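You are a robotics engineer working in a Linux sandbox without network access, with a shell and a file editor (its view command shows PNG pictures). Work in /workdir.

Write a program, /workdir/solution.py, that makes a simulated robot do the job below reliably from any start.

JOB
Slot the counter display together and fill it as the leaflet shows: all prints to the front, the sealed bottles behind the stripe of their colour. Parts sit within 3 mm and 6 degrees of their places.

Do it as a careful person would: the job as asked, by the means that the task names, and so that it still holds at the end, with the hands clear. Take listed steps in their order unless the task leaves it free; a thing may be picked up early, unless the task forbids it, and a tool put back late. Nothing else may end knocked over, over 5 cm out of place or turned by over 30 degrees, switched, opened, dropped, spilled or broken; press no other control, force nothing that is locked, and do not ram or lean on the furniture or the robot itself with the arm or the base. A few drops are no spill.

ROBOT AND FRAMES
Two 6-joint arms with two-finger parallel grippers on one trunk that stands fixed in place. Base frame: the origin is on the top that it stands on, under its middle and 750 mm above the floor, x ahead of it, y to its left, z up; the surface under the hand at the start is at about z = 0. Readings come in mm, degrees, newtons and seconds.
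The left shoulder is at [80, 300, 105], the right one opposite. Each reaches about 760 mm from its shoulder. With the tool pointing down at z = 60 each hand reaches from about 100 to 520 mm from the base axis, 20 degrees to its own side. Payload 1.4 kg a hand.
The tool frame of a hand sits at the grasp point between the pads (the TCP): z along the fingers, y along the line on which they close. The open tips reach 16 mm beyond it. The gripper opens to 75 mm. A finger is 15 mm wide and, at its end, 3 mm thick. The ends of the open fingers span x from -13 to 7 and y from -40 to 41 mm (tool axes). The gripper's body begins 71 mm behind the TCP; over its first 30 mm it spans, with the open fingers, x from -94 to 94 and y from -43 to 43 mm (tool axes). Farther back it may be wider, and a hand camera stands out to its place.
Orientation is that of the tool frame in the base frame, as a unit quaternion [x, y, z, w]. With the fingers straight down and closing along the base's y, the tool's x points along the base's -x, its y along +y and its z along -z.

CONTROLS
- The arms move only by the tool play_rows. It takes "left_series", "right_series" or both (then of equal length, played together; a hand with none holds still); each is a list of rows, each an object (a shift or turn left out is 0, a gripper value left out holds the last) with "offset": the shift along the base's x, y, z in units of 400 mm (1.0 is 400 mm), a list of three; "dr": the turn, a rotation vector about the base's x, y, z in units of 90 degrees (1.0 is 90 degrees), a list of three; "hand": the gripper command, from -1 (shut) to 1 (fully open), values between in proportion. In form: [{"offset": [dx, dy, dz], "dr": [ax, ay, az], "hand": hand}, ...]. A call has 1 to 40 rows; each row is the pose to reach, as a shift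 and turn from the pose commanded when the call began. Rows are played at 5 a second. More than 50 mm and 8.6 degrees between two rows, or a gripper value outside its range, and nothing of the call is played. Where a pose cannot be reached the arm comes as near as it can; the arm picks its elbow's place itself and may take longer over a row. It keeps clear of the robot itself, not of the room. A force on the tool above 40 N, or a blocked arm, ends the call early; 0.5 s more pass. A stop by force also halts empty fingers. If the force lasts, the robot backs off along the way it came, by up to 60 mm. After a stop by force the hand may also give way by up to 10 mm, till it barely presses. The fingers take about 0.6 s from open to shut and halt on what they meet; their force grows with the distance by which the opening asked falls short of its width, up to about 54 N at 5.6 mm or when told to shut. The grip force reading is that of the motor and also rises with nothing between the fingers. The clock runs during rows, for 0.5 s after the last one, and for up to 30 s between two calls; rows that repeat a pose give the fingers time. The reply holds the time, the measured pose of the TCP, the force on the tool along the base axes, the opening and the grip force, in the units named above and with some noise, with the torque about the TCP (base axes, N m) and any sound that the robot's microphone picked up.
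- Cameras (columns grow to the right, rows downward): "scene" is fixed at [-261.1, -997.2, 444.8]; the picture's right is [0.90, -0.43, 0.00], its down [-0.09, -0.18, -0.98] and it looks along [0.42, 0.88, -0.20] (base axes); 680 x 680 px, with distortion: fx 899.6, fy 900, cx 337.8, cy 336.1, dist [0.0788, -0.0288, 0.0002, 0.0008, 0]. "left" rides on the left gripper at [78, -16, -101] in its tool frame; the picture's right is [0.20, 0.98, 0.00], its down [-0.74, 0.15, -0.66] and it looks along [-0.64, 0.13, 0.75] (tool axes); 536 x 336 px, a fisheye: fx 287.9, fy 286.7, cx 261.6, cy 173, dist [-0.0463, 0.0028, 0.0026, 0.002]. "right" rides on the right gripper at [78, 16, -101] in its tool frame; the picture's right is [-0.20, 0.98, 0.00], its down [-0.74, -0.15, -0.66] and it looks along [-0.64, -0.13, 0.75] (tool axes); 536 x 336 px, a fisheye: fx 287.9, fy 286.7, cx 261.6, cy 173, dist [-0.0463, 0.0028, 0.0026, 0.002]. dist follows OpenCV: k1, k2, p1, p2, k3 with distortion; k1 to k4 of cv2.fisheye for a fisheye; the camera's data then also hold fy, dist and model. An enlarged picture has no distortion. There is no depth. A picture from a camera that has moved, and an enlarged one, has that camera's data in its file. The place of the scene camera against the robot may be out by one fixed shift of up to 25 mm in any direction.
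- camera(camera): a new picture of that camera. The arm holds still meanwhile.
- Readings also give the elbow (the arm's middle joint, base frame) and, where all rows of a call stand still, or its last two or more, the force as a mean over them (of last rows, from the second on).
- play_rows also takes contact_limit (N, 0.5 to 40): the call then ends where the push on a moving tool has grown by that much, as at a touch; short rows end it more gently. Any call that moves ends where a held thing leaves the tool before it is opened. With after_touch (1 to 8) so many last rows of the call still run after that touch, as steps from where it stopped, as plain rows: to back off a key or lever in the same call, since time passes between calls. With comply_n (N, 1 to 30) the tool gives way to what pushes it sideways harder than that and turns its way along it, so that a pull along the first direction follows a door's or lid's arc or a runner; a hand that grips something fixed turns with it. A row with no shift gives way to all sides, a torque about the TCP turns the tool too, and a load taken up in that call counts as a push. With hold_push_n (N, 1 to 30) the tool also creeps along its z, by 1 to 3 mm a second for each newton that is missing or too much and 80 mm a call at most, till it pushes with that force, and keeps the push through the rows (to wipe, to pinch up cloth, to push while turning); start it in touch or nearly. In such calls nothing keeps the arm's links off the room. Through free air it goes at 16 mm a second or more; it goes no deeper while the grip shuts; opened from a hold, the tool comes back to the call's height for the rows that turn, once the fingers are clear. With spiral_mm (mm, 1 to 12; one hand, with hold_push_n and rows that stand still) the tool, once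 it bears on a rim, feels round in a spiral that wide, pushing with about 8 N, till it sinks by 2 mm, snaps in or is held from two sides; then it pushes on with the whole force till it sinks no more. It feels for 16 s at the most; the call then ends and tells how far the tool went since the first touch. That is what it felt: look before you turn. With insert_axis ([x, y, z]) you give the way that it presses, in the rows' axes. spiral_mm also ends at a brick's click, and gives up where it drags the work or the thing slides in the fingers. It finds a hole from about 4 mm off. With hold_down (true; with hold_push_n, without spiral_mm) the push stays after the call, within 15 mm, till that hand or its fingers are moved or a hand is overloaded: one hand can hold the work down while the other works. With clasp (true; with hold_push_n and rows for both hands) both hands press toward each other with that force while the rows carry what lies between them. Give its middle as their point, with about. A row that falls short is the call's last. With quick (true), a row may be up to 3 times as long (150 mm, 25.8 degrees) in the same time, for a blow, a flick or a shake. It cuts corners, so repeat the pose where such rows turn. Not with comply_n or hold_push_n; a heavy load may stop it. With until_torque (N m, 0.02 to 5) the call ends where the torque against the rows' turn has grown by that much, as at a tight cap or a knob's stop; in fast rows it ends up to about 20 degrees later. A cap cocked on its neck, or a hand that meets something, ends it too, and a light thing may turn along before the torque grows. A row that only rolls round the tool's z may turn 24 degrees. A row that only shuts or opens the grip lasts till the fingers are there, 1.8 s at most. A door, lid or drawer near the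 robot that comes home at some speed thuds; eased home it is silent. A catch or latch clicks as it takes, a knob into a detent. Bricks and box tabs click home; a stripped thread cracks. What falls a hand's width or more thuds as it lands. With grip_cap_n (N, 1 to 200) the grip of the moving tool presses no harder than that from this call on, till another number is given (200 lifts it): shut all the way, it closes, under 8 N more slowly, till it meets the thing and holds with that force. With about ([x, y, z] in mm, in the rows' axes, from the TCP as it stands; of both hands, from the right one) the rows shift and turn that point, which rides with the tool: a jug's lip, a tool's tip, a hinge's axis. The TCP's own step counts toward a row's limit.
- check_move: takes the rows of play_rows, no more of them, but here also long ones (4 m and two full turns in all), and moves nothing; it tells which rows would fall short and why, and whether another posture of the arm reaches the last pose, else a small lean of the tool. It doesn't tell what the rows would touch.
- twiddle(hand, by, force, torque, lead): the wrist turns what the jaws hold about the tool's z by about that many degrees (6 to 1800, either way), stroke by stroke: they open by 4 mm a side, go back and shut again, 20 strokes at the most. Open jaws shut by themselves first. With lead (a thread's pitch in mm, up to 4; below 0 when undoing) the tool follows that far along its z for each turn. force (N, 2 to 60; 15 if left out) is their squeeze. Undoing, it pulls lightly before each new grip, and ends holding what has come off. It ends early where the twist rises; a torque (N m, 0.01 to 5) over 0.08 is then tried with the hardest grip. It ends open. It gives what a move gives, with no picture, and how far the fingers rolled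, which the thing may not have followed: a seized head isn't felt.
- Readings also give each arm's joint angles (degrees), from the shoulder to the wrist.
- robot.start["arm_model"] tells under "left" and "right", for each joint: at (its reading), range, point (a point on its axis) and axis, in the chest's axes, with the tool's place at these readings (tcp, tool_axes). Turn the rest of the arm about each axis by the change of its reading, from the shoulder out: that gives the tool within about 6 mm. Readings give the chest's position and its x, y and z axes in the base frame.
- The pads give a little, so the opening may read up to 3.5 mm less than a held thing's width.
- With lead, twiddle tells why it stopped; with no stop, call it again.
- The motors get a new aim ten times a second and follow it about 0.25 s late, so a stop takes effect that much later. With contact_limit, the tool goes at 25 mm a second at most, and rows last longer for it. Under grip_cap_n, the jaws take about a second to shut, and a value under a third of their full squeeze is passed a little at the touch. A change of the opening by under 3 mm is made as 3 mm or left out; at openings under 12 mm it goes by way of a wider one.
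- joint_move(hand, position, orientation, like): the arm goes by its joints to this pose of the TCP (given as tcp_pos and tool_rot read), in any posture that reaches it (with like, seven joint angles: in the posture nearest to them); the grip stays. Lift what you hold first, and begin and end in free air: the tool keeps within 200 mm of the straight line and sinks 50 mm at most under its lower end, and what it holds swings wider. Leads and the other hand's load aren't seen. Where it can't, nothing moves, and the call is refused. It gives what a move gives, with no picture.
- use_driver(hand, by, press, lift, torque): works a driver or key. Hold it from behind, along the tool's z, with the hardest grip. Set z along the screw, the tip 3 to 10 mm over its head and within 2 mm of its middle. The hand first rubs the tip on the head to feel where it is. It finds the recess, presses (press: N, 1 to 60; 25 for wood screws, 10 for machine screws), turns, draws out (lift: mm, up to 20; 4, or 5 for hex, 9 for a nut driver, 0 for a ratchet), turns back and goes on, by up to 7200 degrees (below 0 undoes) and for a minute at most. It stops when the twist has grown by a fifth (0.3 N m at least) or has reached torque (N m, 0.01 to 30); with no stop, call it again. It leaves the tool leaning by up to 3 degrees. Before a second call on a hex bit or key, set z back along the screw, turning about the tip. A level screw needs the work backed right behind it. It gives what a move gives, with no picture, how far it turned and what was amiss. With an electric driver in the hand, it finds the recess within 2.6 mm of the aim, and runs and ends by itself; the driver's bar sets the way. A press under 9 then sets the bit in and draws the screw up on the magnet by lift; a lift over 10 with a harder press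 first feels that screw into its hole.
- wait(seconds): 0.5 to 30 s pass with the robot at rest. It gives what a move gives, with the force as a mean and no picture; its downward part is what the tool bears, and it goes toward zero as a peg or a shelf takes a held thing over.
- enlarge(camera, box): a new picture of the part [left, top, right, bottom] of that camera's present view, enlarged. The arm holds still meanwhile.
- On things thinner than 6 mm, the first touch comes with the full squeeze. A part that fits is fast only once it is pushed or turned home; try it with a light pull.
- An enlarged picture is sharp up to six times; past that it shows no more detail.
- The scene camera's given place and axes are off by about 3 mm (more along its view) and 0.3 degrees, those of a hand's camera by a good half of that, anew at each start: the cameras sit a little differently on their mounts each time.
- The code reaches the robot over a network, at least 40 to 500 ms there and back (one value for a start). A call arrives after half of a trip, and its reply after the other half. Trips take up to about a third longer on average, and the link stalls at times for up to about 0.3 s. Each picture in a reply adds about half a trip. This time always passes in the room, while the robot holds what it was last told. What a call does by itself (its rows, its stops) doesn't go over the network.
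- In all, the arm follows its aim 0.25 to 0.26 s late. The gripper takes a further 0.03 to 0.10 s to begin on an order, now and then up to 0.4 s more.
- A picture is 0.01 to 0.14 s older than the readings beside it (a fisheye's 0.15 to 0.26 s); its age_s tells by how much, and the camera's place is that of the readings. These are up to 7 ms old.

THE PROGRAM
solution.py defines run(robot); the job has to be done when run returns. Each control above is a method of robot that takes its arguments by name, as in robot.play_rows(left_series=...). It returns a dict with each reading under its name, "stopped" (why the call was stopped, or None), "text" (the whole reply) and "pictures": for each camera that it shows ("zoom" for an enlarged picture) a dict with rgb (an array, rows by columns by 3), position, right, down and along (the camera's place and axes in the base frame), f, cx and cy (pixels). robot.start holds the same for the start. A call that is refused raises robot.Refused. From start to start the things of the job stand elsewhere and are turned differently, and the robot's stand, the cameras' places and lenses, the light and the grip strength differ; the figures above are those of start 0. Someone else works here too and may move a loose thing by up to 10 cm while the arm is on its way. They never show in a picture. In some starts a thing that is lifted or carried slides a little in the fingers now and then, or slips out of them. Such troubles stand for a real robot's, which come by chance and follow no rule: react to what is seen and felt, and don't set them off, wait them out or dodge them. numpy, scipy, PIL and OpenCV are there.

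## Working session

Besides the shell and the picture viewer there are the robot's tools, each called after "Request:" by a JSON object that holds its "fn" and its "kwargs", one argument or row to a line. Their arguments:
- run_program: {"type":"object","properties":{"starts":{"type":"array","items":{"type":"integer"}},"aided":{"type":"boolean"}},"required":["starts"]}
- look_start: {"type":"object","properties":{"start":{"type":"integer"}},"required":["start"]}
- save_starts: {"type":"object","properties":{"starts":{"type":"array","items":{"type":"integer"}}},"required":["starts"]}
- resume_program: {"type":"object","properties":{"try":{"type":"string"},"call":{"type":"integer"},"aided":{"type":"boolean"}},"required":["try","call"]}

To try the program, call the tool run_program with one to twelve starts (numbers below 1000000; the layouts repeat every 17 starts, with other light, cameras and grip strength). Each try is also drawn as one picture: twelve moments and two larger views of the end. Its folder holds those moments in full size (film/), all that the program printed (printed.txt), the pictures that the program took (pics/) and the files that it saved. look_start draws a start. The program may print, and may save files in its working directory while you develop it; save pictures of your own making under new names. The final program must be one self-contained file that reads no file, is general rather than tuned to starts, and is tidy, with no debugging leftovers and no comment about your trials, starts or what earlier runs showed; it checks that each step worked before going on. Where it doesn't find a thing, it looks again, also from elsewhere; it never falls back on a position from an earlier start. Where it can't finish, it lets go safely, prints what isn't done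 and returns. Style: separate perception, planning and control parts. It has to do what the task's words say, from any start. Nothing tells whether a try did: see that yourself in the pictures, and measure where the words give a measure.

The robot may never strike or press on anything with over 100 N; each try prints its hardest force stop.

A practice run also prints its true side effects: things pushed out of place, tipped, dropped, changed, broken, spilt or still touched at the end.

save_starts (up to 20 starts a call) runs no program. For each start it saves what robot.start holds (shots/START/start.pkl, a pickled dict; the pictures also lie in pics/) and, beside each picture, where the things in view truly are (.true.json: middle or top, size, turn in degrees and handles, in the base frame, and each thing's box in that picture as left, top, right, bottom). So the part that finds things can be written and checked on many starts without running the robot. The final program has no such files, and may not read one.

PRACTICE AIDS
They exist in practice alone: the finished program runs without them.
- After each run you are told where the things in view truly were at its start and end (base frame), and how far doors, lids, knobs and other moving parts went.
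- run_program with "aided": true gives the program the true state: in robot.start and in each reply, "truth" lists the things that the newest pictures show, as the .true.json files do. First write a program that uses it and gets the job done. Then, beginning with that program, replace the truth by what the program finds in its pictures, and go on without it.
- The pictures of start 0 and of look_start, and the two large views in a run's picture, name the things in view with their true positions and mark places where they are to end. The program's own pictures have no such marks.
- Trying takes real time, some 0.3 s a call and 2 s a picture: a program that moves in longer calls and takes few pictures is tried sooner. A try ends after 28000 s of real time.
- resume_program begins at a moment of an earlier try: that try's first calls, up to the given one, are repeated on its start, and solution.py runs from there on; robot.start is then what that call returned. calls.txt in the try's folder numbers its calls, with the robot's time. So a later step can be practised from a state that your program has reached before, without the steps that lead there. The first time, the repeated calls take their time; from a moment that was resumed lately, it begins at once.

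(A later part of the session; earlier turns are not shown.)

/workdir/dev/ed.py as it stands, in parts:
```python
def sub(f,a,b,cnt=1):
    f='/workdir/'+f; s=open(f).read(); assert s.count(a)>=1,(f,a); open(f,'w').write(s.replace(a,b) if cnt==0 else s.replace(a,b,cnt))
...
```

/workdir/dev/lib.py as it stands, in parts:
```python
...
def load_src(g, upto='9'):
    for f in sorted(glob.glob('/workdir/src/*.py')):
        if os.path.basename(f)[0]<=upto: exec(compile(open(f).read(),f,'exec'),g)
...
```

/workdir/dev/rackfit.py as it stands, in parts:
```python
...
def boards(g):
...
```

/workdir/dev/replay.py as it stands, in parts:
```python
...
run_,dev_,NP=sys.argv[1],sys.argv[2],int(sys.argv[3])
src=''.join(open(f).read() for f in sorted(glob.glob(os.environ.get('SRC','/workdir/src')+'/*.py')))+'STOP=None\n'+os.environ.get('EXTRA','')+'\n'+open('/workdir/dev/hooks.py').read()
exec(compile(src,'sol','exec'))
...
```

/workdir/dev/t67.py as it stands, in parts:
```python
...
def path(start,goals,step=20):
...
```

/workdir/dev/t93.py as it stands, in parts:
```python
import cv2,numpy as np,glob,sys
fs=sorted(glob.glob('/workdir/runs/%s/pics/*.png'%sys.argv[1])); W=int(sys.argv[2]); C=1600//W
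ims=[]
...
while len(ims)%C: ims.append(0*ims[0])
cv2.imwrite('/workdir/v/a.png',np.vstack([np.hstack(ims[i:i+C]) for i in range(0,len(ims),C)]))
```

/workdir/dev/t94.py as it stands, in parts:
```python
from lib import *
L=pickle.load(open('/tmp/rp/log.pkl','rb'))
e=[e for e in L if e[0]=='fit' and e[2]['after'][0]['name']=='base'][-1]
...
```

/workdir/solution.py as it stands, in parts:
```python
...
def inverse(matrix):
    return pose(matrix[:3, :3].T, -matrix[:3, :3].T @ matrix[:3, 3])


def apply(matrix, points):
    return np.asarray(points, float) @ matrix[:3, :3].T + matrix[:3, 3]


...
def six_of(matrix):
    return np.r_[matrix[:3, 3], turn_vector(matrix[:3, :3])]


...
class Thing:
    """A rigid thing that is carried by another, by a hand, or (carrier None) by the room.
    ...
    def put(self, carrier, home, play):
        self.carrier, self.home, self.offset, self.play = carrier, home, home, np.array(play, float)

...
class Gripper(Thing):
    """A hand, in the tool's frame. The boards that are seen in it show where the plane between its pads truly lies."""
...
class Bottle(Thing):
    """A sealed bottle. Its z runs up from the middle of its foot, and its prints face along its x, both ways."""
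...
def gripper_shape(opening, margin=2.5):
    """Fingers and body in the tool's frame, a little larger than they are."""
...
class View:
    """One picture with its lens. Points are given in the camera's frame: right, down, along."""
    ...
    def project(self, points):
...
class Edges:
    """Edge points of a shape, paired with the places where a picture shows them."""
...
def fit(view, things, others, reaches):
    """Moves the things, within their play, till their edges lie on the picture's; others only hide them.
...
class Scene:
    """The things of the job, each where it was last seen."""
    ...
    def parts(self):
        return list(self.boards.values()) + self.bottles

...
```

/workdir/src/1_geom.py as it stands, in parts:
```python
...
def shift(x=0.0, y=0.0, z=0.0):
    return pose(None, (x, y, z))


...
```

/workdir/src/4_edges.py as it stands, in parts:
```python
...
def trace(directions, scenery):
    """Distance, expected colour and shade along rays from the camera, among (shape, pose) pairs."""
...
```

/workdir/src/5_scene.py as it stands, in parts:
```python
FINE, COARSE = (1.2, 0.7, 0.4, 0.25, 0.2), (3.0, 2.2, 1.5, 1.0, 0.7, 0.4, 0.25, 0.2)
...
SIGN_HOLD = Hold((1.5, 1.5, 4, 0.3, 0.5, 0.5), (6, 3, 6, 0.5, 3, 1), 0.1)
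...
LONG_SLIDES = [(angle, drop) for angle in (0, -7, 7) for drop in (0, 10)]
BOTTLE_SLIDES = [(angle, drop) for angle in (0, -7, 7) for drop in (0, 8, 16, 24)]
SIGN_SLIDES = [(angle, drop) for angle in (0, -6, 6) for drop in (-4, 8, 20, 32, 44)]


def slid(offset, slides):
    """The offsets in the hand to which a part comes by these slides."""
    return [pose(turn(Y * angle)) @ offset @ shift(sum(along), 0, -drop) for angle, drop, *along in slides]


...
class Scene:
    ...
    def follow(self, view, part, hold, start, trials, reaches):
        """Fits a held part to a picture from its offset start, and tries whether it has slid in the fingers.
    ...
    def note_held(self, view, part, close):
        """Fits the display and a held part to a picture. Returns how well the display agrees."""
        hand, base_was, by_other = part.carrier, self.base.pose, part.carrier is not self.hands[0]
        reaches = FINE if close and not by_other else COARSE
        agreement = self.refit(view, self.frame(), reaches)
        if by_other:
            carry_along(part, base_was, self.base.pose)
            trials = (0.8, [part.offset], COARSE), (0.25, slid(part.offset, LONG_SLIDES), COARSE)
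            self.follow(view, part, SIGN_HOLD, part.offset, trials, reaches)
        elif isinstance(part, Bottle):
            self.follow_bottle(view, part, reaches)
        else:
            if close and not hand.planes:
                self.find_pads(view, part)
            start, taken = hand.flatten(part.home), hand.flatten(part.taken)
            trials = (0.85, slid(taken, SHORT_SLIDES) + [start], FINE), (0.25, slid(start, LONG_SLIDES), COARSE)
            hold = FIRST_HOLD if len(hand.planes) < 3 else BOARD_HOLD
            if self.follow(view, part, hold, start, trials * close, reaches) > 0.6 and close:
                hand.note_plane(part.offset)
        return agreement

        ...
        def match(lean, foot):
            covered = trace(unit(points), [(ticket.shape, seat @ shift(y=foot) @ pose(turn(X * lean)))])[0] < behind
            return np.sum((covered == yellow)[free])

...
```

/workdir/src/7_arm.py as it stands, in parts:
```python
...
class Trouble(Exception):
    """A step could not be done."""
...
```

```bash
cd /workdir; cat > dev/t99.py <<'E'
import cv2,numpy as np,glob,sys
fs=sorted(glob.glob('/workdir/runs/%s/pics/*.png'%sys.argv[1])); W=400; C=4
ims=[]
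for n in sys.argv[2:]:
    f=[f for f in fs if f.split('/')[-1].startswith('%03d_'%int(n))][0]
    im=cv2.imread(f); h,w=im.shape[:2]
    im=im[int(.22*h):int(.55*h),int(.47*w):int(.47*w)+int(.33*h)]
    im=cv2.resize(im,(W,W),interpolation=cv2.INTER_CUBIC)
    im=(255*(im/255)**.6).astype(np.uint8)
    cv2.putText(im,n,(5,18),0,.6,(0,255,255),2); ims.append(im)
while len(ims)%C: ims.append(0*ims[0])
cv2.imwrite('/workdir/v/a.png',np.vstack([np.hstack(ims[i:i+C]) for i in range(0,len(ims),C)]))
E
python3 dev/t99.py 038_start133 603 605 614 618 620 625 627 631 635 638 686 690 692 705 707 717; ls dev | tr '\n' ' '; cat src/4_edges.py
```

```text
ba.py baseP.pkl baseT.pkl basefit.py bheld.pkl bres.pkl bset.py e1.py e2.py e3.py e4.py e5.py e6.py e7.py e8.py ed.py end.py ev.py exp1.py exp_common.py held.pkl held_025.pkl hooks.py jumps.py kfit.py kfit2.py kin0.py lib.py p1_geom.py p3_view.py p4_edges.py rackP.pkl rackfit.py reach.py rep.py replay.py replay2.py t1.py t10.py t11.py t12.py t13.py t14.py t15.py t16.py t17.py t18.py t19.py t2.py t20.py t21.py t22.py t23.py t24.py t25.py t3.py t30.py t31.py t32.py t33.py t34.py t35.py t36.py t37.py t38.py t39.py t4.py t40.py t41.py t42.py t43.py t44.py t45.py t46.py t47.py t48.py t49.py t5.py t50.py t51.py t52.py t53.py t54.py t55.py t56.py t57.py t58.py t59.py t6.py t60.py t61.py t62.py t63.py t64.py t65.py t66.py t67.py t68.py t69.py t7.py t70.py t71.py t72.py t73.py t74.py t75.py t76.py t77.py t78.py t79.py t8.py t80.py t81.py t82.py t83.py t84.py t85.py t86.py t87.py t88.py t89.py t9.py t90.py t91.py t92.py t93.py t94.py t95.py t96.py t99.py var class Edges:
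    """Edge points of a shape, paired with the places where a picture shows them."""

    def __init__(self, view, shape, placed, scenery, reach):
        """Looks within reach pixels of where the edges are expected, with the shape so placed before the camera."""
        self.view = view
        expect = round_edges if isinstance(shape, Round) else sharp_edges
        points, tangents, outward, contrast, either_way, trust = expect(view, shape, placed, scenery)
        seen = apply(placed, points)
        pixels = view.project(seen)
        step = view.project(apply(placed, points + 0.2 * tangents)) - pixels
        length = np.linalg.norm(step, axis=1) / 0.2 * np.linalg.norm(seen, axis=1) / view.focal[0]
        normals = unit(step)[:, ::-1] * (-1, 1)
        normals *= np.sign(np.sum((view.project(apply(placed, points + 0.2 * outward)) - pixels) * normals, 1))[:, None]
        keep = length > 0.1

        self.points, self.normals = points[keep], normals[keep]
        self.trust = (trust * np.minimum(length, 1.0) ** 0.5)[keep]
        place, strength = view.find_steps(pixels[keep], self.normals, unit(contrast[keep]), either_way[keep], reach)
        self.pixels = pixels[keep] + place[:, None] * self.normals
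        self.weights = self.trust * np.clip((strength - 2) / 8, 0, 1)

    def errors(self, placed):
        """How far, in pixels, each point misses its edge."""
        return np.sum((self.view.project(apply(placed, self.points)) - self.pixels) * self.normals, 1)

    def equations(self, placed, scale):
        """Normal equations for a small move of the shape along its own axes; errors beyond scale count little."""
        errors = self.errors(placed)
        slope = np.column_stack([self.errors(placed @ shift(*axis * 0.01)) - errors for axis in (X, Y, Z)]) / 0.01
        slope = np.hstack([slope, np.radians(np.cross(self.points, slope))])
        weight = (self.weights / (1 + (errors / scale) ** 2) / (2 * scale)) ** 2
        return slope.T @ (slope * weight[:, None]), slope.T @ (weight * errors)

    def tally(self, placed, within):
        """How much of the expected edges the picture shows in their places, and how much was expected."""
        near = np.exp(-0.5 * (self.errors(placed) / within) ** 2)
        return np.sum(near * self.weights * self.trust), np.sum(self.trust ** 2)


def sharp_edges(view, shape, placed, scenery):
    """The edge points of flat-faced solids that should show.

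    With each come its tangent, its outer side, the colour gained toward that side, whether the colour may as well
    be lost, and how far to trust it.
    """
    points, across, crease, faces_eye = shape.outline(inverse(placed)[:3, 3])
    index = np.flatnonzero(faces_eye & view.shows(apply(placed, points)))
    seen = apply(placed, points[index])
    gap = (0.5 * shape.radii[index, None] + 0.5) * across[index] @ placed[:3, :3].T
    inside, outside = trace(unit(seen - gap), scenery), trace(unit(seen + gap), scenery)
    outside[1][np.isinf(outside[0]) & view.over_table(seen)] = WALL
    own = shape.planes[shape.owners[index]]
    keep = np.ones(len(index), bool)
    for side, (depth, _, _) in zip((-1, 1), (inside, outside)):
        met = apply(inverse(placed), unit(seen + side * gap) * np.minimum(depth, 1e4)[:, None])
        on_own = np.max(np.einsum("nfk,nk->nf", own[..., :3], met) + own[..., 3], axis=1) < 0.2
        keep &= (depth > np.linalg.norm(seen, axis=1) - 4) | on_own
    alike = np.abs(outside[1] - inside[1]).max(axis=1) < 1
    contrast = np.where(alike[:, None], inside[1], outside[1] * outside[2][:, None] - inside[1] * inside[2][:, None])
    tint = contrast - contrast.mean(axis=1, keepdims=True)
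    contrast = np.where((shape.by_tint & ~alike & (np.linalg.norm(tint, axis=1) > 20))[:, None], tint, contrast)
    keep &= np.where(alike, crease[index] | (inside[2] != outside[2]), np.linalg.norm(contrast, axis=1) > 15)
    trust = np.where(alike, np.where((inside[2] != outside[2]) & (shape.radii[index] == 0), 0.7, 0.35), 1.0)
    index = index[keep]
    return points[index], shape.tangents[index], across[index], contrast[keep], alike[keep], trust[keep]


def round_edges(view, shape, placed, scenery):
    """The same for a round thing: its rings and flanks."""
    eye = inverse(placed)[:3, 3]
    bearing, rows = np.arctan2(eye[1], eye[0]), []

    def add(radius, height, angle, flank, contrast, trust):
        out = np.array([np.cos(bearing + angle), np.sin(bearing + angle), 0])
        around = np.cross(Z, out)
        tangent, outward = (Z, out) if flank else (around, Z if abs(angle) < np.radians(80) else out)
        rows.append(np.r_[radius * out + height * Z, tangent, outward, contrast, trust])

    for radius, height, (first, last), contrast, trust in shape.rings:
        for angle in np.radians(np.linspace(first, last, round((last - first) * radius / 130))):
            for side in (-1, 1):
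                add(radius, height, side * angle, False, contrast, trust)
    for radius, (low, high), contrast, trust in shape.flanks:
        for height in np.arange(low, high, 2.5):
            for side in (-1, 1):
                add(radius, height, side * np.arccos(min(radius / np.hypot(*eye[:2]), 1)), True, contrast, trust)
    rows = np.array(rows)
    rows = rows[in_sight(view, apply(placed, rows[:, :3]), [item for item in scenery if item[1] is not placed])]
    return rows[:, 0:3], rows[:, 3:6], rows[:, 6:9], rows[:, 9:12], np.zeros(len(rows), bool), rows[:, 12]


def in_sight(view, points, scenery):
    """Which points lie in the picture with nothing in front of them."""
    return view.shows(points) & (trace(unit(points), scenery)[0] > np.linalg.norm(points, axis=1) - 4)


def trace(directions, scenery):
    """Distance, expected colour and shade along rays from the camera, among (shape, pose) pairs."""
    distance = np.full(len(directions), np.inf)
    colour, shade = np.tile(np.array(TABLE, float), (len(directions), 1)), np.ones(len(directions))
    for shape, placed in scenery:
        origin, rays = inverse(placed)[:3, 3], directions @ placed[:3, :3]
        near = np.flatnonzero(np.linalg.norm(np.cross(shape.middle - origin, rays), axis=1) < shape.extent)
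        if len(near):
            reach, solid, normal = shape.cast(origin, rays[near])
            nearer = reach < distance[near]
            near = near[nearer]
            distance[near], colour[near] = reach[nearer], shape.colours[solid[nearer]]
            shade[near] = np.where(normal[nearer, 2] > 0.5, 1.0, 0.7)
    return distance, colour, shade


def fit(view, things, others, reaches):
    """Moves the things, within their play, till their edges lie on the picture's; others only hide them.

    Reaches are in degrees of view. Returns the agreement: the share of their edges that the picture shows in place.
    """
    eye = inverse(view.pose)
    placed = {thing: eye @ thing.pose for thing in things}
    fixed = [(other.shape, eye @ other.pose) for other in others]
    index = {thing: slice(6 * k, 6 * k + 6) for k, thing in enumerate(things)}

    def frame(thing):
        if thing.carrier in placed:
            return placed[thing.carrier]
        return eye if thing.carrier is None else eye @ thing.carrier.pose

    for reach in reaches:
        reach = max(np.radians(reach) * view.focal[0], 2.0)
        scenery = fixed + [(thing.shape, placed[thing]) for thing in things]
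        edges = {thing: Edges(view, thing.shape, placed[thing], scenery, reach) for thing in things}
        for _ in range(3):
            normal, right = np.zeros((6 * len(things),) * 2), np.zeros(6 * len(things))
            for thing in things:
                own = index[thing]
                matrix, vector = edges[thing].equations(placed[thing], max(0.5, reach / 3.5))
                slope = np.zeros((6, len(right)))
                slope[:, own] = np.eye(6)
                if thing.carrier in placed:
                    slope[:, index[thing.carrier]] = -carried_motion(thing.home)
                stiffness = thing.stiffness()
                slope, stray = stiffness @ slope, stiffness @ six_of(inverse(frame(thing) @ thing.home) @ placed[thing])
                normal += slope.T @ slope
                right += slope.T @ stray
                normal[own, own] += matrix
                right[own] += vector
            step = -np.linalg.solve(normal, right)
            placed = {thing: placed[thing] @ small_pose(step[index[thing]]) for thing in things}
    for thing in things:
        thing.offset = inverse(frame(thing)) @ placed[thing]
    within = max(1.2, np.radians(0.15) * view.focal[0])
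    good, expected = np.sum([edges[thing].tally(placed[thing], within) for thing in things], axis=0)
    return good / (expected + 3)


def search(view, things, others, xs, ys, yaws):
    """Finds where on the table the first thing, with those that it carries, looks most like the picture."""
    eye, root = inverse(view.pose), things[0]
    parts = [(thing.shape, inverse(root.pose) @ thing.pose) for thing in things]
    hiding = [(other.shape, eye @ other.pose) for other in others]
    low, high = root.shape.corners.min(axis=0) - 12, root.shape.corners.max(axis=0) + 12
    spacing = np.sqrt(np.prod((high - low)[:2]) / 1400)
    ground = np.mgrid[low[0]:high[0]:spacing, low[1]:high[1]:spacing, 0:1].reshape(3, -1).T
    ground[:, :2] += np.random.default_rng(0).uniform(-0.5, 0.5, (len(ground), 2)) * spacing

    def best_near(x, y, yaw, span, step):
        placed = eye @ flat_pose(x, y, yaw)
        points = apply(placed, ground)
        rays = unit(points)
        depth, colour, shade = trace(rays, [(shape, placed @ offset) for shape, offset in parts])
        points = np.where(np.isfinite(depth)[:, None], rays * np.minimum(depth, 1e4)[:, None], points)
        shown = np.isinf(trace(rays, hiding)[0]) & view.shows(points)
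        if shown.mean() < 0.3:
            return -1.0, x, y, yaw
        moves = np.mgrid[-span:span + 0.1:step, -span:span + 0.1:step, 0:1].reshape(3, -1).T
        found = np.sqrt(view.sample(view.project(points[shown] + (moves @ eye[:3, :3].T)[:, None])))
        wanted = np.sqrt(colour * shade[:, None])[shown]
        found = unit((found - found.mean(axis=1, keepdims=True)).reshape(len(moves), -1))
        scores = found @ unit((wanted - wanted.mean(axis=0)).ravel()) * min(1.0, shown.mean() / 0.6) ** 0.5
        return (scores.max(), *(moves[scores.argmax(), :2] + (x, y)), yaw)

    coarse = sorted((best_near(x, y, yaw, 20, 8) for x in np.arange(xs[0] + 20, xs[1] + 20, 48)
                     for y in np.arange(ys[0] + 20, ys[1] + 20, 48) for yaw in yaws), reverse=True)
    score, x, y, yaw = max(best_near(x, y, yaw + more, 6, 2) for _, x, y, yaw in coarse[:4] for more in range(-6, 7, 2))
    return flat_pose(x, y, yaw), score
```

View /workdir/v/a.png

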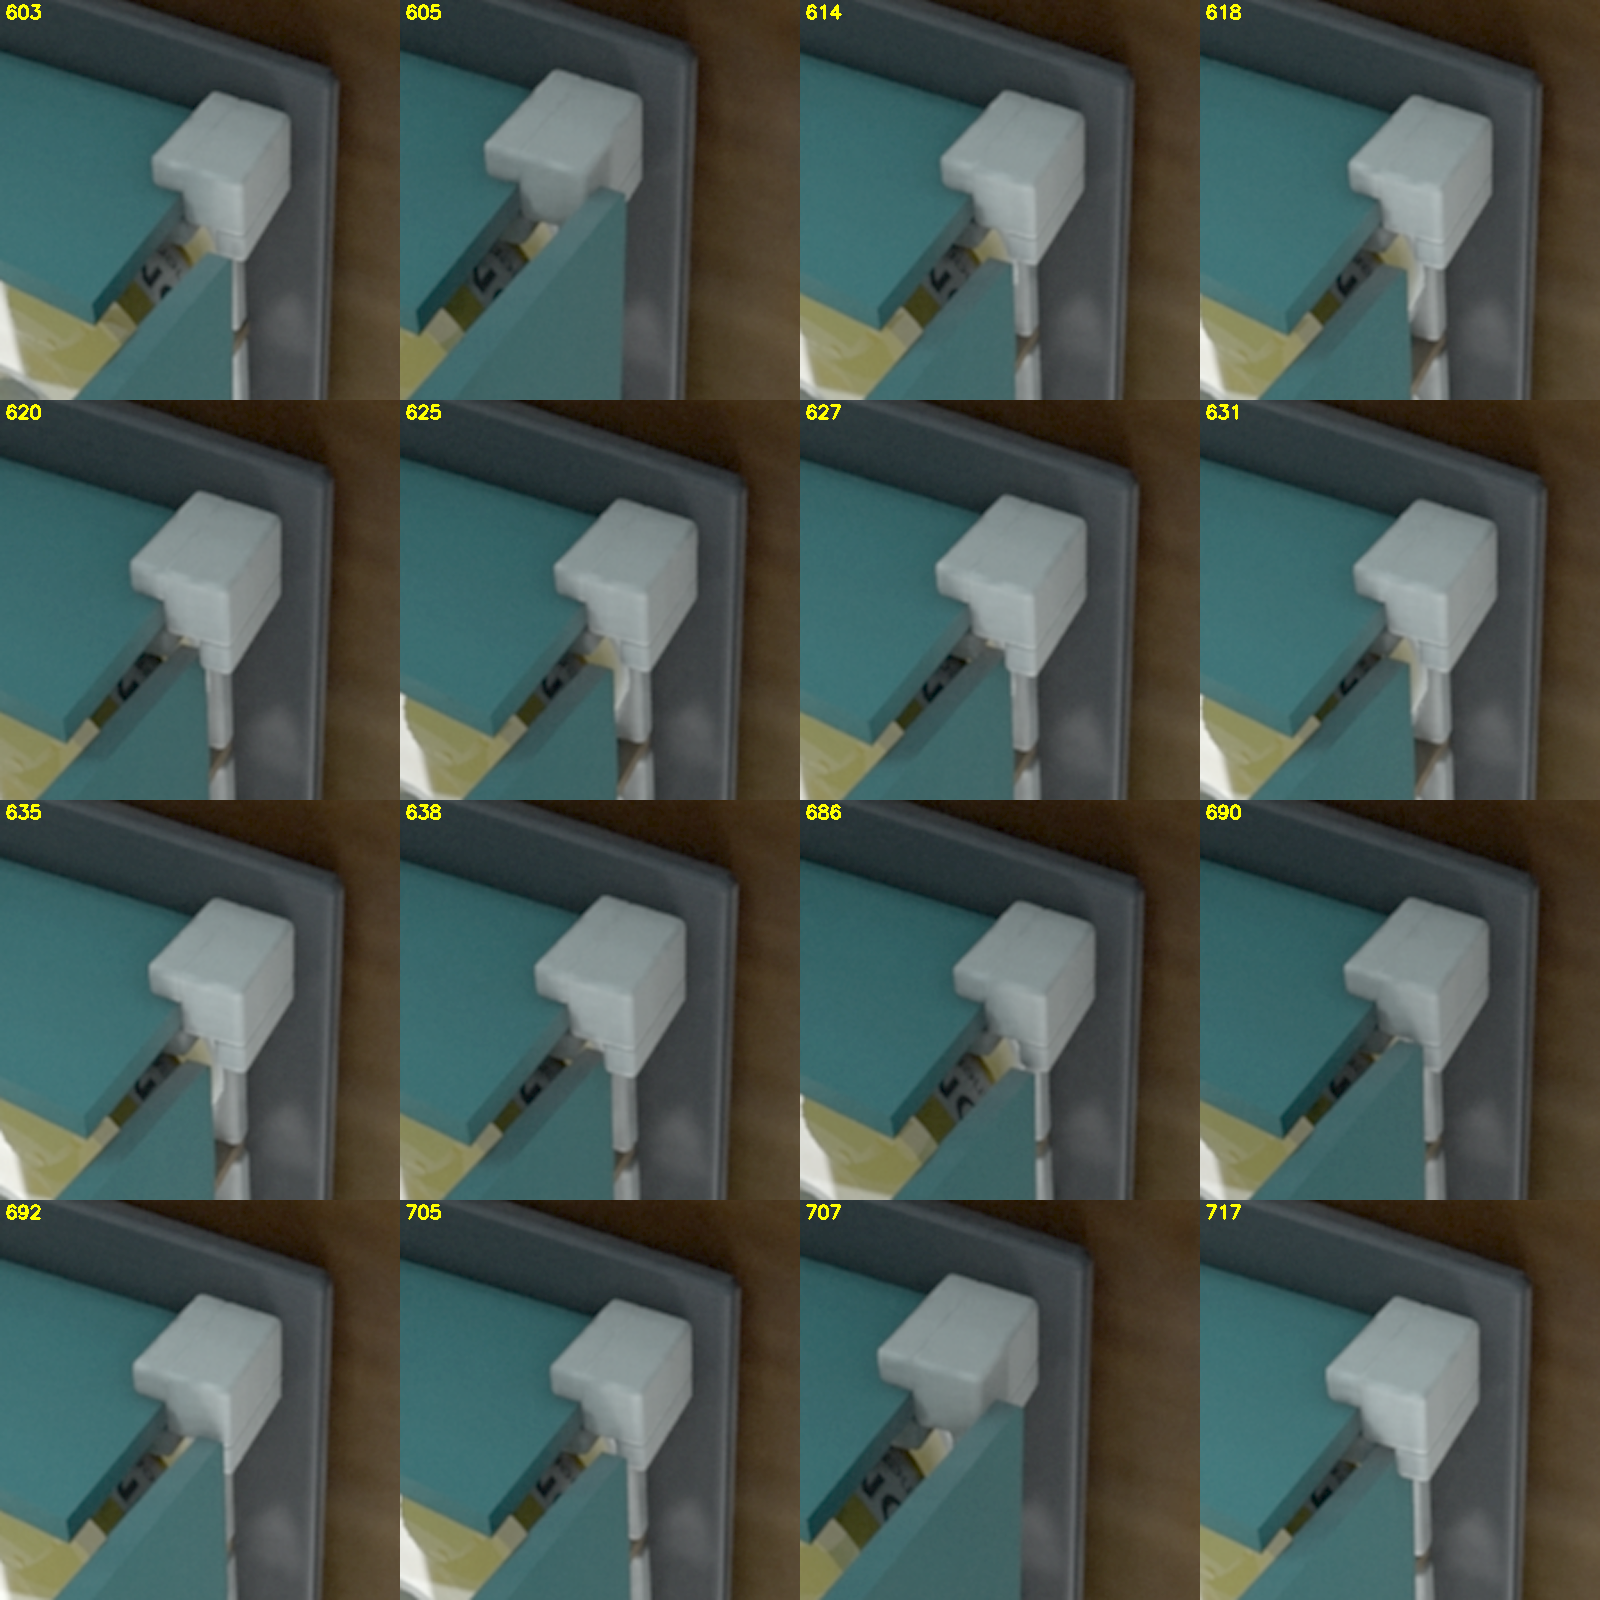

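```bash
cd /workdir; cat > dev/t100.py <<'E'
import glob,re,numpy as np
for f in sorted(glob.glob('runs/*/trace.txt')):
    L=open(f).read().split('\n')
    if not any('FELT' in l for l in L): continue
    out=[];q=[];cur=[];on=False;ats=[]
    for l in L:
        if l.startswith('STEP'): on='fit the sign' in l
        if not on: continue
        m=re.match(r'\s+best_of \d+ sign (\d+) ([\d.]+) play',l)
        if m: cur.append(float(m[2]))
        if l.strip().startswith('at ['):
            q.append(max(cur[-3:]) if cur else -1); cur=[]
            ats.append(np.array(l.split('[')[1].split(']')[0].split(),float)[:3])
        if 'FELT' in l: out.append('hover %s touch %s'%(ats[-2],ats[-1]))
        if 'TROUBLE' in l or 'SITS' in l: out.append(l.strip()[:40])
    print(f.split('/')[1],'q',' '.join('%.0f'%(100*v) for v in q)[:110]); print('     ',' | '.join(out)[:260])
E
python3 dev/t100.py; cat src/7_arm.py | sed -n 1,200p
```

```text
033_start88 q 69 75 68 62 55 65 64 67 66 68 64 71 68 68 68
      hover [-4.6  5.3 50.9] touch [-6.2  8.  34.5] | SITS sign True
034_start100 q 79 51 67 63 58 68 70 58 61 61 61 66 63 71 54
      hover [-4.   4.2 52.5] touch [-6.4  6.3 39.4] | SITS sign True
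034_start101 q 80 75 69 63 63 68 68 68 68 76 62 64 63
      hover [-5.4  6.9 50.6] touch [-8.3  9.1 38.1] | SITS sign True
034_start102 q 79 60 68 72 71 68 68 66 64 66 71 69 71 58
      hover [-3.9  3.9 49.8] touch [-8.4  5.7 38.8] | SITS sign True
034_start73 q 79 52 69 65 61 67 70 74 71 76 75 73 72 74 69 69 69 70 73 71 71 70 73 71 73 69 70 68 72 71 65 70 66 72 79 61 67
      hover [-5.1  4.1 54. ] touch [-8.   8.2 31.6] | SITS sign False | TROUBLE 565 Trouble('it does not enter i | hover [-5.5  5.  49. ] touch [-11.1   9.7  42.3] | SITS sign True
034_start86 q 82 73 77 68 69 65 66 64 65 63 67 67 65 66 66 65 68 56
      hover [-4.1  4.4 53.6] touch [-6.6  6.3 36.2] | SITS sign True
034_start93 q 79 33 63 61 60 56 58 56 66 63 64 60 62 64 63 69 63
      hover [-2.7  5.1 51.2] touch [-5.1  7.3 36.7] | SITS sign True
034_start94 q 78 53 66 67 59 64 62 70 70 67 76 72
      hover [-6.1  3.5 53.3] touch [-6.8  6.4 35.6] | SITS sign True
034_start95 q 76 69 64 68 64 59 54 63 64 64 66 65 65 66 65 75 70
      hover [-3.7  6.2 49.1] touch [-6.8  8.1 33.7] | SITS sign True
034_start96 q 80 75 65 67 61 66 63 64 67 67 75 77
      hover [-7.2  6.1 54. ] touch [-7.1  7.  34.2] | SITS sign True
034_start97 q 75 56 63 68 70 63 66 68 65 70 68 73 54
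      hover [-2.8  2.9 51. ] touch [-2.6  3.9 39.3] | SITS sign True
034_start98 q 78 62 49 64 71 71 63 63 65 67 66 68 70 73 71
      hover [-2.4  5.7 49.6] touch [-0.6  3.4 36. ] | SITS sign True
034_start99 q 78 50 72 65 59 69 72 70 69 67 66 68 77 57 56 53
      hover [-4.7  6.3 53.2] touch [-9.6  9.5 37.2] | SITS sign True
# ======================================================================================
# Control
# ======================================================================================

class Trouble(Exception):
    """A step could not be done."""


class Moved(Trouble):
    """The base or the rack is not where it was."""

    def __init__(self, thing):
        super().__init__(f"the {thing.name} is not where it was")
        self.thing = thing


class Slipped(Trouble):
    """A held part has left the fingers."""


class Stuck(Trouble):
    """A step cannot be started again."""


class Arm:
    """One arm with its gripper and camera. All poses given to it and read from it are true ones."""

    FRICTION = np.array([0.25, 0.15, 0.52, 0.31, 0.28, 0.3])   # degrees by which a joint stops short of its aim
    LOAD_FRICTION = np.array([0, 0.06, 0, 0.15, 0.1, 0])       # and so much more for each N m that it bears
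    BACKLASH = np.array([0.15, 0, 0, 0, 0, 0.07])              # degrees by which a link trails its motor

    def __init__(self, robot, side):
        self.robot, self.side = robot, side
        self.kinematics = Kinematics(robot.start, side)
        self.lens = View(robot.start["pictures"][side])
        self.hand = Gripper()
        self.aim = self.read_pose(robot.start)                   # the pose last commanded, as it would be read
        self.mount = inverse(self.aim) @ self.lens.read_pose
        self.angles = self.wanted = np.array(robot.start[side + "_joint angles"])[JOINTS]
        self.sag = np.zeros(6)                                   # by how much each joint's aim has to lead at rest
        self.tip = np.eye(4)                                     # the point of the tool or its load that leads
        self.load, self.load_opening = None, 0.0
        self.taken_at = self.taken_from = None                   # where the tool and its load were at the grip
        self.take(robot.start)

    @property
    def tool(self):
        return self.hand.pose

    def read_pose(self, reply):
        return pose(Rotation.from_quat(reply[self.side + "_tool_rot"]).as_matrix(), reply[self.side + "_tcp_pos"])

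    def take(self, reply):
        """Takes in the readings of a reply."""
        motors, read = np.array(reply[self.side + "_joint angles"])[JOINTS], self.read_pose(reply)
        tool, slope = self.kinematics.jacobian(motors)
        self.motors = motors + np.linalg.solve(slope.T @ slope + 4 * np.eye(6), slope.T @ difference(read, tool))
        self.angles = np.clip(self.angles, self.motors - self.BACKLASH, self.motors + self.BACKLASH)
        self.opening = reply[self.side + "_opening"]
        self.hand.shape = gripper_shape(self.opening)
        self.locate(read @ self.mount)

    def locate(self, read_camera):
        kinematics = self.kinematics
        self.read_camera = kinematics.forward(self.angles) @ inverse(kinematics.forward(self.motors)) @ read_camera
        self.camera = kinematics.true_camera(self.angles, self.read_camera)
        self.hand.offset = kinematics.true_tool(self.angles, self.read_camera @ inverse(self.mount))

    def look(self, points=None):
        """A picture: the whole view, or an enlarged part of it that holds the given points."""
        if points is None:
            picture = self.robot.camera(camera=self.side)["pictures"][self.side]
        else:
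            size = np.array([self.lens.width, self.lens.height])
            pixels = np.clip(self.lens.project(apply(inverse(self.camera), points)), 0, size)
            side = int(np.clip(np.ptp(pixels, axis=0).max() + 24, 100, size.min()))
            corner = np.clip((pixels.min(axis=0) + pixels.max(axis=0) - side) / 2, 0, size - side).astype(int)
            part = np.r_[corner, corner + side].tolist()
            picture = self.robot.enlarge(camera=self.side, box=part)["pictures"]["zoom"]
        view = View(picture)
        self.locate(view.read_pose)
        view.pose, view.hand = self.camera, copy(self.hand)
        return view

    def play(self, aims, opening=None, **options):
        """Commands the poses, one a row. Returns whether they were played to the end."""
        for first in range(0, len(aims), 40):
            part = aims[first:first + 40]
            rows = [{"offset": list(six[:3] / 400), "dr": list(six[3:] / 90)}
                    for six in (difference(aim, self.aim) for aim in part)]
            if opening is not None:
                rows[0]["hand"] = float(np.clip(opening / 37.5 - 1, -1, 1))
            reply = self.robot.play_rows(**{self.side + "_series": rows}, **options)
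            self.take(reply)
            self.aim = self.read_pose(reply) if reply["stopped"] else part[-1]
            if self.load is not None and self.opening < self.load_opening / 2:
                self.load.put(*self.taken_from)
                self.load, self.tip = None, np.eye(4)
                raise Slipped("it slipped out of the fingers")
            if reply["stopped"]:
                return False
            if any("out of reach" in key for key in reply):
                self.rest_here(reply)
                return False
        return True

    def rest_here(self, reply):
        """After rows that fell short, makes the pose reached the pose commanded."""
        try:
            self.take(self.robot.joint_move(hand=self.side, position=reply[self.side + "_tcp_pos"],
                                            orientation=reply[self.side + "_tool_rot"]))
        except self.robot.Refused:
            pass
        self.aim = self.read_pose(reply)

    def move(self, *goals, step=35.0, opening=None, **options):
        """Goes through the goals along straight lines, by about step a row, each joint led against its friction."""
        kinematics = self.kinematics
        aims, last, angles, lead = [self.aim], self.tool @ self.tip, self.angles, np.zeros(6)
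        for goal in goals:
            six = difference(goal @ self.tip, last)
            count = int(np.ceil(max(np.linalg.norm(six[:3]) / step, np.linalg.norm(six[3:]) / 6.5, 0.01)))
            for k in range(1, count + 1):
                between = moved(last, six * k / count) @ inverse(self.tip)
                before, angles = angles, kinematics.solve(between, angles, self.tip)
                lead = np.clip(lead + (angles - before) / 0.2, -1, 1)
                friction = self.FRICTION + self.LOAD_FRICTION * np.abs(np.r_[0, kinematics.weight_torques(angles), 0])
                aim = kinematics.forward(angles + self.sag + lead * (friction + self.BACKLASH))
                aims += rows_between(aims[-1], aim)
            last = goal @ self.tip
        self.wanted, self.angles = angles, angles - lead
        return self.play(aims[1:] + aims[-1:], opening, **options)

    def correct(self, goal, within=0.7, tries=1):
        """Moves again while the tool is off the goal that it was sent to, and learns the sag from the miss."""
        for _ in range(tries):
            six = difference(self.kinematics.true_forward(self.wanted) @ self.tip, self.tool @ self.tip)
            if max(np.linalg.norm(six[:3]), 1.5 * np.linalg.norm(six[3:])) < within:
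                return
            sag, before = self.sag, self.tool
            self.learn()
            self.move(goal)
            if np.linalg.norm((self.tool - before)[:3, 3]) < 0.15 * (np.linalg.norm(six[:3]) - 1):
                self.sag = sag       # the tool is held up by something
                return

    def learn(self):
        miss = self.wanted - self.angles
        self.sag = np.clip(self.sag + 0.6 * np.clip(miss, -0.8, 0.8), -1.3, 1.3)

    def set_fingers(self, opening, **options):
        self.play([self.aim] * 2, opening, **options)

    def grip(self, part, width):
        """Shuts the fingers on a part. Returns whether they hold something of that width; if not, they open again."""
        opening = self.opening
        self.set_fingers(0, grip_cap_n=part.squeeze)
        if self.opening < 0.35 or abs(self.opening + 1 - width) > 1 + width / 8:
            self.set_fingers(opening)
            return False
        self.load, self.load_opening = part, self.opening
        self.taken_at, self.taken_from = self.tool, (part.carrier, part.offset, part.play)
        held = inverse(self.tool) @ part.pose
        part.taken = self.hand.flatten(held) if isinstance(part, Board) else held
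        part.put(self.hand, part.taken, part.play)
        return True

    def release(self):
        self.load, self.tip = None, np.eye(4)
        self.set_fingers(self.load_opening + 12)

    def lead_with(self, part):
        """From now on the part's foot keeps to the way that is asked, where the tool cannot."""
        self.tip = shift(*(inverse(self.tool) @ part.pose)[:3, 3])


def rows_between(start, end):
    """Poses from start to end, no farther apart than a row may go."""
    six = difference(end, start)
    count = int(np.ceil(max(np.linalg.norm(six[:3]) / 48, np.linalg.norm(six[3:]) / 8.3, 0.01)))
    return [moved(start, six * k / count) for k in range(1, count + 1)]
```

```bash
cd /workdir; cat dev/ed.py; cat > /tmp/e.py <<'E'
import sys; sys.path.insert(0,'/workdir/dev')
from ed import sub
sub('src/5_scene.py','''            trials = (0.8, [part.offset], COARSE), (0.25, slid(part.offset, LONG_SLIDES), COARSE)
            self.follow(view, part, SIGN_HOLD, part.offset, trials, reaches)
''','''            beside = [part.offset @ shift(y=aside) for aside in SIGN_ASIDES]
            trials = (0.8, [part.offset], COARSE), (0.42, beside, COARSE), (0.25, slid(part.offset, LONG_SLIDES), COARSE)
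            if self.follow(view, part, SIGN_HOLD, part.offset, trials, reaches) < 0.25:
                raise Trouble("it is lost from sight")
''')
sub('src/5_scene.py','''SIGN_SLIDES = [(angle, drop) for angle in (0, -6, 6) for drop in (-4, 8, 20, 32, 44)]
''','''SIGN_SLIDES = [(angle, drop) for angle in (0, -6, 6) for drop in (-4, 8, 20, 32, 44)]
SIGN_ASIDES = (-18, -12, -6, 6, 12, 18)     # from afar, the sign's distance is seen only roughly
''')
E
python3 /tmp/e.py; export OMP_NUM_THREADS=1; time JUMP=505 timeout 500 python3 dev/replay.py 038_start122 122 400 > /tmp/rp122.log 2>&1; awk '/PIC 505/{p=1} p' /tmp/rp/trace.txt | grep -v "base\|move" | cut -c1-150 | head -70
```

```text
def sub(f,a,b,cnt=1):
    f='/workdir/'+f; s=open(f).read(); assert s.count(a)>=1,(f,a); open(f,'w').write(s.replace(a,b) if cnt==0 else s.replace(a,b,cnt))
def cut(f,a,b,new):
    f='/workdir/'+f; s=open(f).read(); i=s.index(a); j=s.index(b,i) if b else len(s); open(f,'w').write(s[:i]+new+s[j:])
  PIC 505_left.png = call 33
  PIC 509_left.png = call 35
  best_of 35 sign 30 0.81 play 8 [-16.   -9.9  -0.1   0.5   5.5   3.4]
  PIC 512_left.png = call 37
  best_of 37 sign 1 0.22 play 1.5 [-0.7 -0.7  0.  -0.   0.1  0.1]
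  best_of 37 sign 1 0.21 play 6 [-1.3 -0.5  0.6 -0.   0.3  0.1]
  best_of 37 sign 6 0.45 play 6 [ 7.7 28.2 -1.1 -0.1 -2.8 -0.9]
    at [-9.  17.9 87.3 -9.3 23.6 81.2] rot [0.4 2.7 2.5] hand [ 41.5   2.  158.8  98.4  -1.9 148.1] F [-0.4  0.  -0.1]
  PIC 515_zoom.png = call 39
  best_of 39 sign 1 0.32 play 1.5 [ 1.  -1.4  4.8 -0.1 -0.1  0. ]
  best_of 39 sign 1 0.33 play 6 [ 1.9 -2.1  3.1 -0.2 -0.  -0.1]
  best_of 39 sign 6 0.35 play 6 [ 0.4 30.1 -2.6  0.  -0.3 -0.6]
    at [ 1.  12.6 66.6  1.  12.6 66.9] rot [-0.1 -0.1  0. ] hand [ 40.2   2.7 154.   98.4  -2.  148.2] F [-0.4  0.  -0.1]
  PIC 518_zoom.png = call 41
  best_of 41 sign 1 0.20 play 1.5 [ 0.9  0.7  0.7 -0.  -0.1 -0.1]
  best_of 41 sign 1 0.19 play 6 [ 2.3 -0.2  1.1 -0.  -0.1 -0.1]
  best_of 41 sign 6 0.24 play 6 [-0.9 32.1 -1.   0.1 -0.1  0.2]
  best_of 41 sign 6 0.27 play 6 [ 0.9  0.5 -9.8 -0.   0.  -0.3]
  TROUBLE 42 Trouble('it is lost from sight')
STEP 14 fit the sign call 42 t 0.0
Traceback (most recent call last):
  File "sol", line 2052, in f
  File "sol", line 1694, in fit_sign
  File "sol", line 1347, in look
  File "sol", line 1924, in call
  File "/workdir/dev/replay.py", line 48, in camera
    def camera(s,camera): return s.give(camera)
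                                 ~~~~~~^^^^^^^^
  File "/workdir/dev/replay.py", line 45, in give
    if s.k>NP or key not in f: raise RuntimeError('end of replay at %s (asked %s)'%(f,key))
                               ^^^^^^^^^^^^^^^^^^^^^^^^^^^^^^^^^^^^^^^^^^^^^^^^^^^^^^^^^^^^
RuntimeError: end of replay at /workdir/runs/038_start122/pics/521_zoom.png (asked left)

END call 44 t 0.0 cpu 75.20080208
real	1m15.664s
user	1m11.701s
sys	0m3.655s
```

```bash
cd /workdir; cmp solution.py bak/final_037.py && echo "solution is final_037"; diff -r src bak/src_037; cat > /tmp/ov.py <<'E'
import glob,pickle,json,sys,os
src=''.join(open(f).read() for f in sorted(glob.glob('/workdir/src/*.py')))
exec(compile(src,'sol','exec'))
np.set_printoptions(precision=1,suppress=True,linewidth=200)
LOG=pickle.load(open('/tmp/rp/log.pkl','rb'))
def pic(f):
    d=json.load(open(f[:-4]+'.json')); d['rgb']=cv2.imread(f)[...,::-1].copy(); return d
sc=Scene([Gripper(),Gripper()]); sign=sc.boards['sign']
by={t.name:t for t in [sc.base,sc.rack]+sc.parts()}
ims=[]
for call,name in ((35,'509_left'),(37,'512_left'),(39,'515_zoom'),(41,'518_zoom')):
    fits=[e for e in LOG if e[0]=='fit' and e[1]==call and e[2]['after'][0]['name']=='sign']
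    e=max(fits,key=lambda e:e[3]); d=e[2]
    f='/workdir/runs/038_start122/pics/%s.png'%name
    v=View(pic(f)); v.pose=d['camera']; eye=inverse(v.pose)
    base=[o for o in d['others'] if o['name']=='base'][0]['pose']
    sign.put(None,d['after'][0]['pose'],(1,)*6)
    others=[]
    for o in d['others']:
        t=by.get(o['name']) or (Bottle(o['name'].split()[0]) if 'bottle' in o['name'] else Thing('g',gripper_shape(o['opening'])))
        t.put(None,o['pose'],(1,)*6); others.append(t)
    print(name,'logged %.2f'%e[3],six_of(inverse(base@sign.seat)@sign.pose))
    P0=sign.pose; res=[]
    for dx in (-12,0,12):
        for dy in (-6,0,6):
            for dz in (-12,0,12):
                sign.put(None,P0@shift(dx,dy,dz),(10,6,10,2,3,3)); q=fit(v,[sign],others,COARSE); res.append((q,sign.pose))
    res.sort(key=lambda r:-r[0])
    for q,P in res[:3]: print('    %.2f'%q,six_of(inverse(base@sign.seat)@P))
    im=cv2.imread(f); S=800/im.shape[1]; im=cv2.resize((255*(im/255)**.65).astype(np.uint8),None,fx=S,fy=S)
    for P,c in ((P0,(0,0,255)),(res[0][1],(0,255,255))):
        pl=eye@P; E=Edges(v,sign.shape,pl,[(o.shape,eye@o.pose) for o in others]+[(sign.shape,pl)],3)
        for p in v.project(apply(pl,E.points)): cv2.circle(im,tuple(((p+.5)*S).astype(int)),2,c,-1)
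    c=np.zeros((800,800,3),np.uint8); c[:im.shape[0]]=im[:800]; ims.append(c if 'zoom' in name else c[:510])
cv2.imwrite('/workdir/v/a.png',np.vstack([np.hstack(ims[:2]),np.hstack(ims[2:])]))
E
OMP_NUM_THREADS=1 timeout 300 python3 /tmp/ov.py
```

```text
solution is final_037
diff -r src/5_scene.py bak/src_037/5_scene.py
19d18
< SIGN_ASIDES = (-18, -12, -6, 6, 12, 18)     # from afar, the sign's distance is seen only roughly
123,126c122,123
<             beside = [part.offset @ shift(y=aside) for aside in SIGN_ASIDES]
<             trials = (0.8, [part.offset], COARSE), (0.42, beside, COARSE), (0.25, slid(part.offset, LONG_SLIDES), COARSE)
<             if self.follow(view, part, SIGN_HOLD, part.offset, trials, reaches) < 0.25:
<                 raise Trouble("it is lost from sight")
---
>             trials = (0.8, [part.offset], COARSE), (0.25, slid(part.offset, LONG_SLIDES), COARSE)
>             self.follow(view, part, SIGN_HOLD, part.offset, trials, reaches)
509_left logged 0.81 [-16.1  10.1  85.9   0.5   5.5   3.4]
    0.79 [-17.9   8.   85.7   0.8   5.5   4.2]
    0.79 [-18.2   7.6  85.6   0.8   5.5   4.3]
    0.79 [-21.4   3.2  85.2   0.8   5.3   5.5]
512_left logged 0.45 [-9.2 20.8 84.3  0.4  2.7  2.5]
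    0.69 [ 5.9 20.9 77.9 -0.5  4.  -0.3]
    0.66 [ 0.2 23.9 88.  -1.2  2.5  0.1]
    0.66 [-4.  25.7 94.1 -1.1  2.5 -0.1]
515_zoom logged 0.35 [ 0.4 26.1 59.4  0.  -0.3 -0.6]
    0.71 [15.1 28.4 63.4  1.4 -1.5 -4.6]
    0.71 [11.  29.4 69.   1.5 -1.  -4.7]
    0.59 [ 0.5 30.6 71.9 -0.1 -0.6 -4.7]
518_zoom logged 0.27 [-2.4  4.9 48.1 -1.  -6.  -0.2]
    0.34 [ 8.8 12.3 62.6 -1.2 -4.7  3.2]
    0.26 [ 1.1  2.3 39.4 -1.  -5.9 -0.3]
    0.25 [-2.9  4.1 49.2 -1.1 -6.2 -1.3]
```

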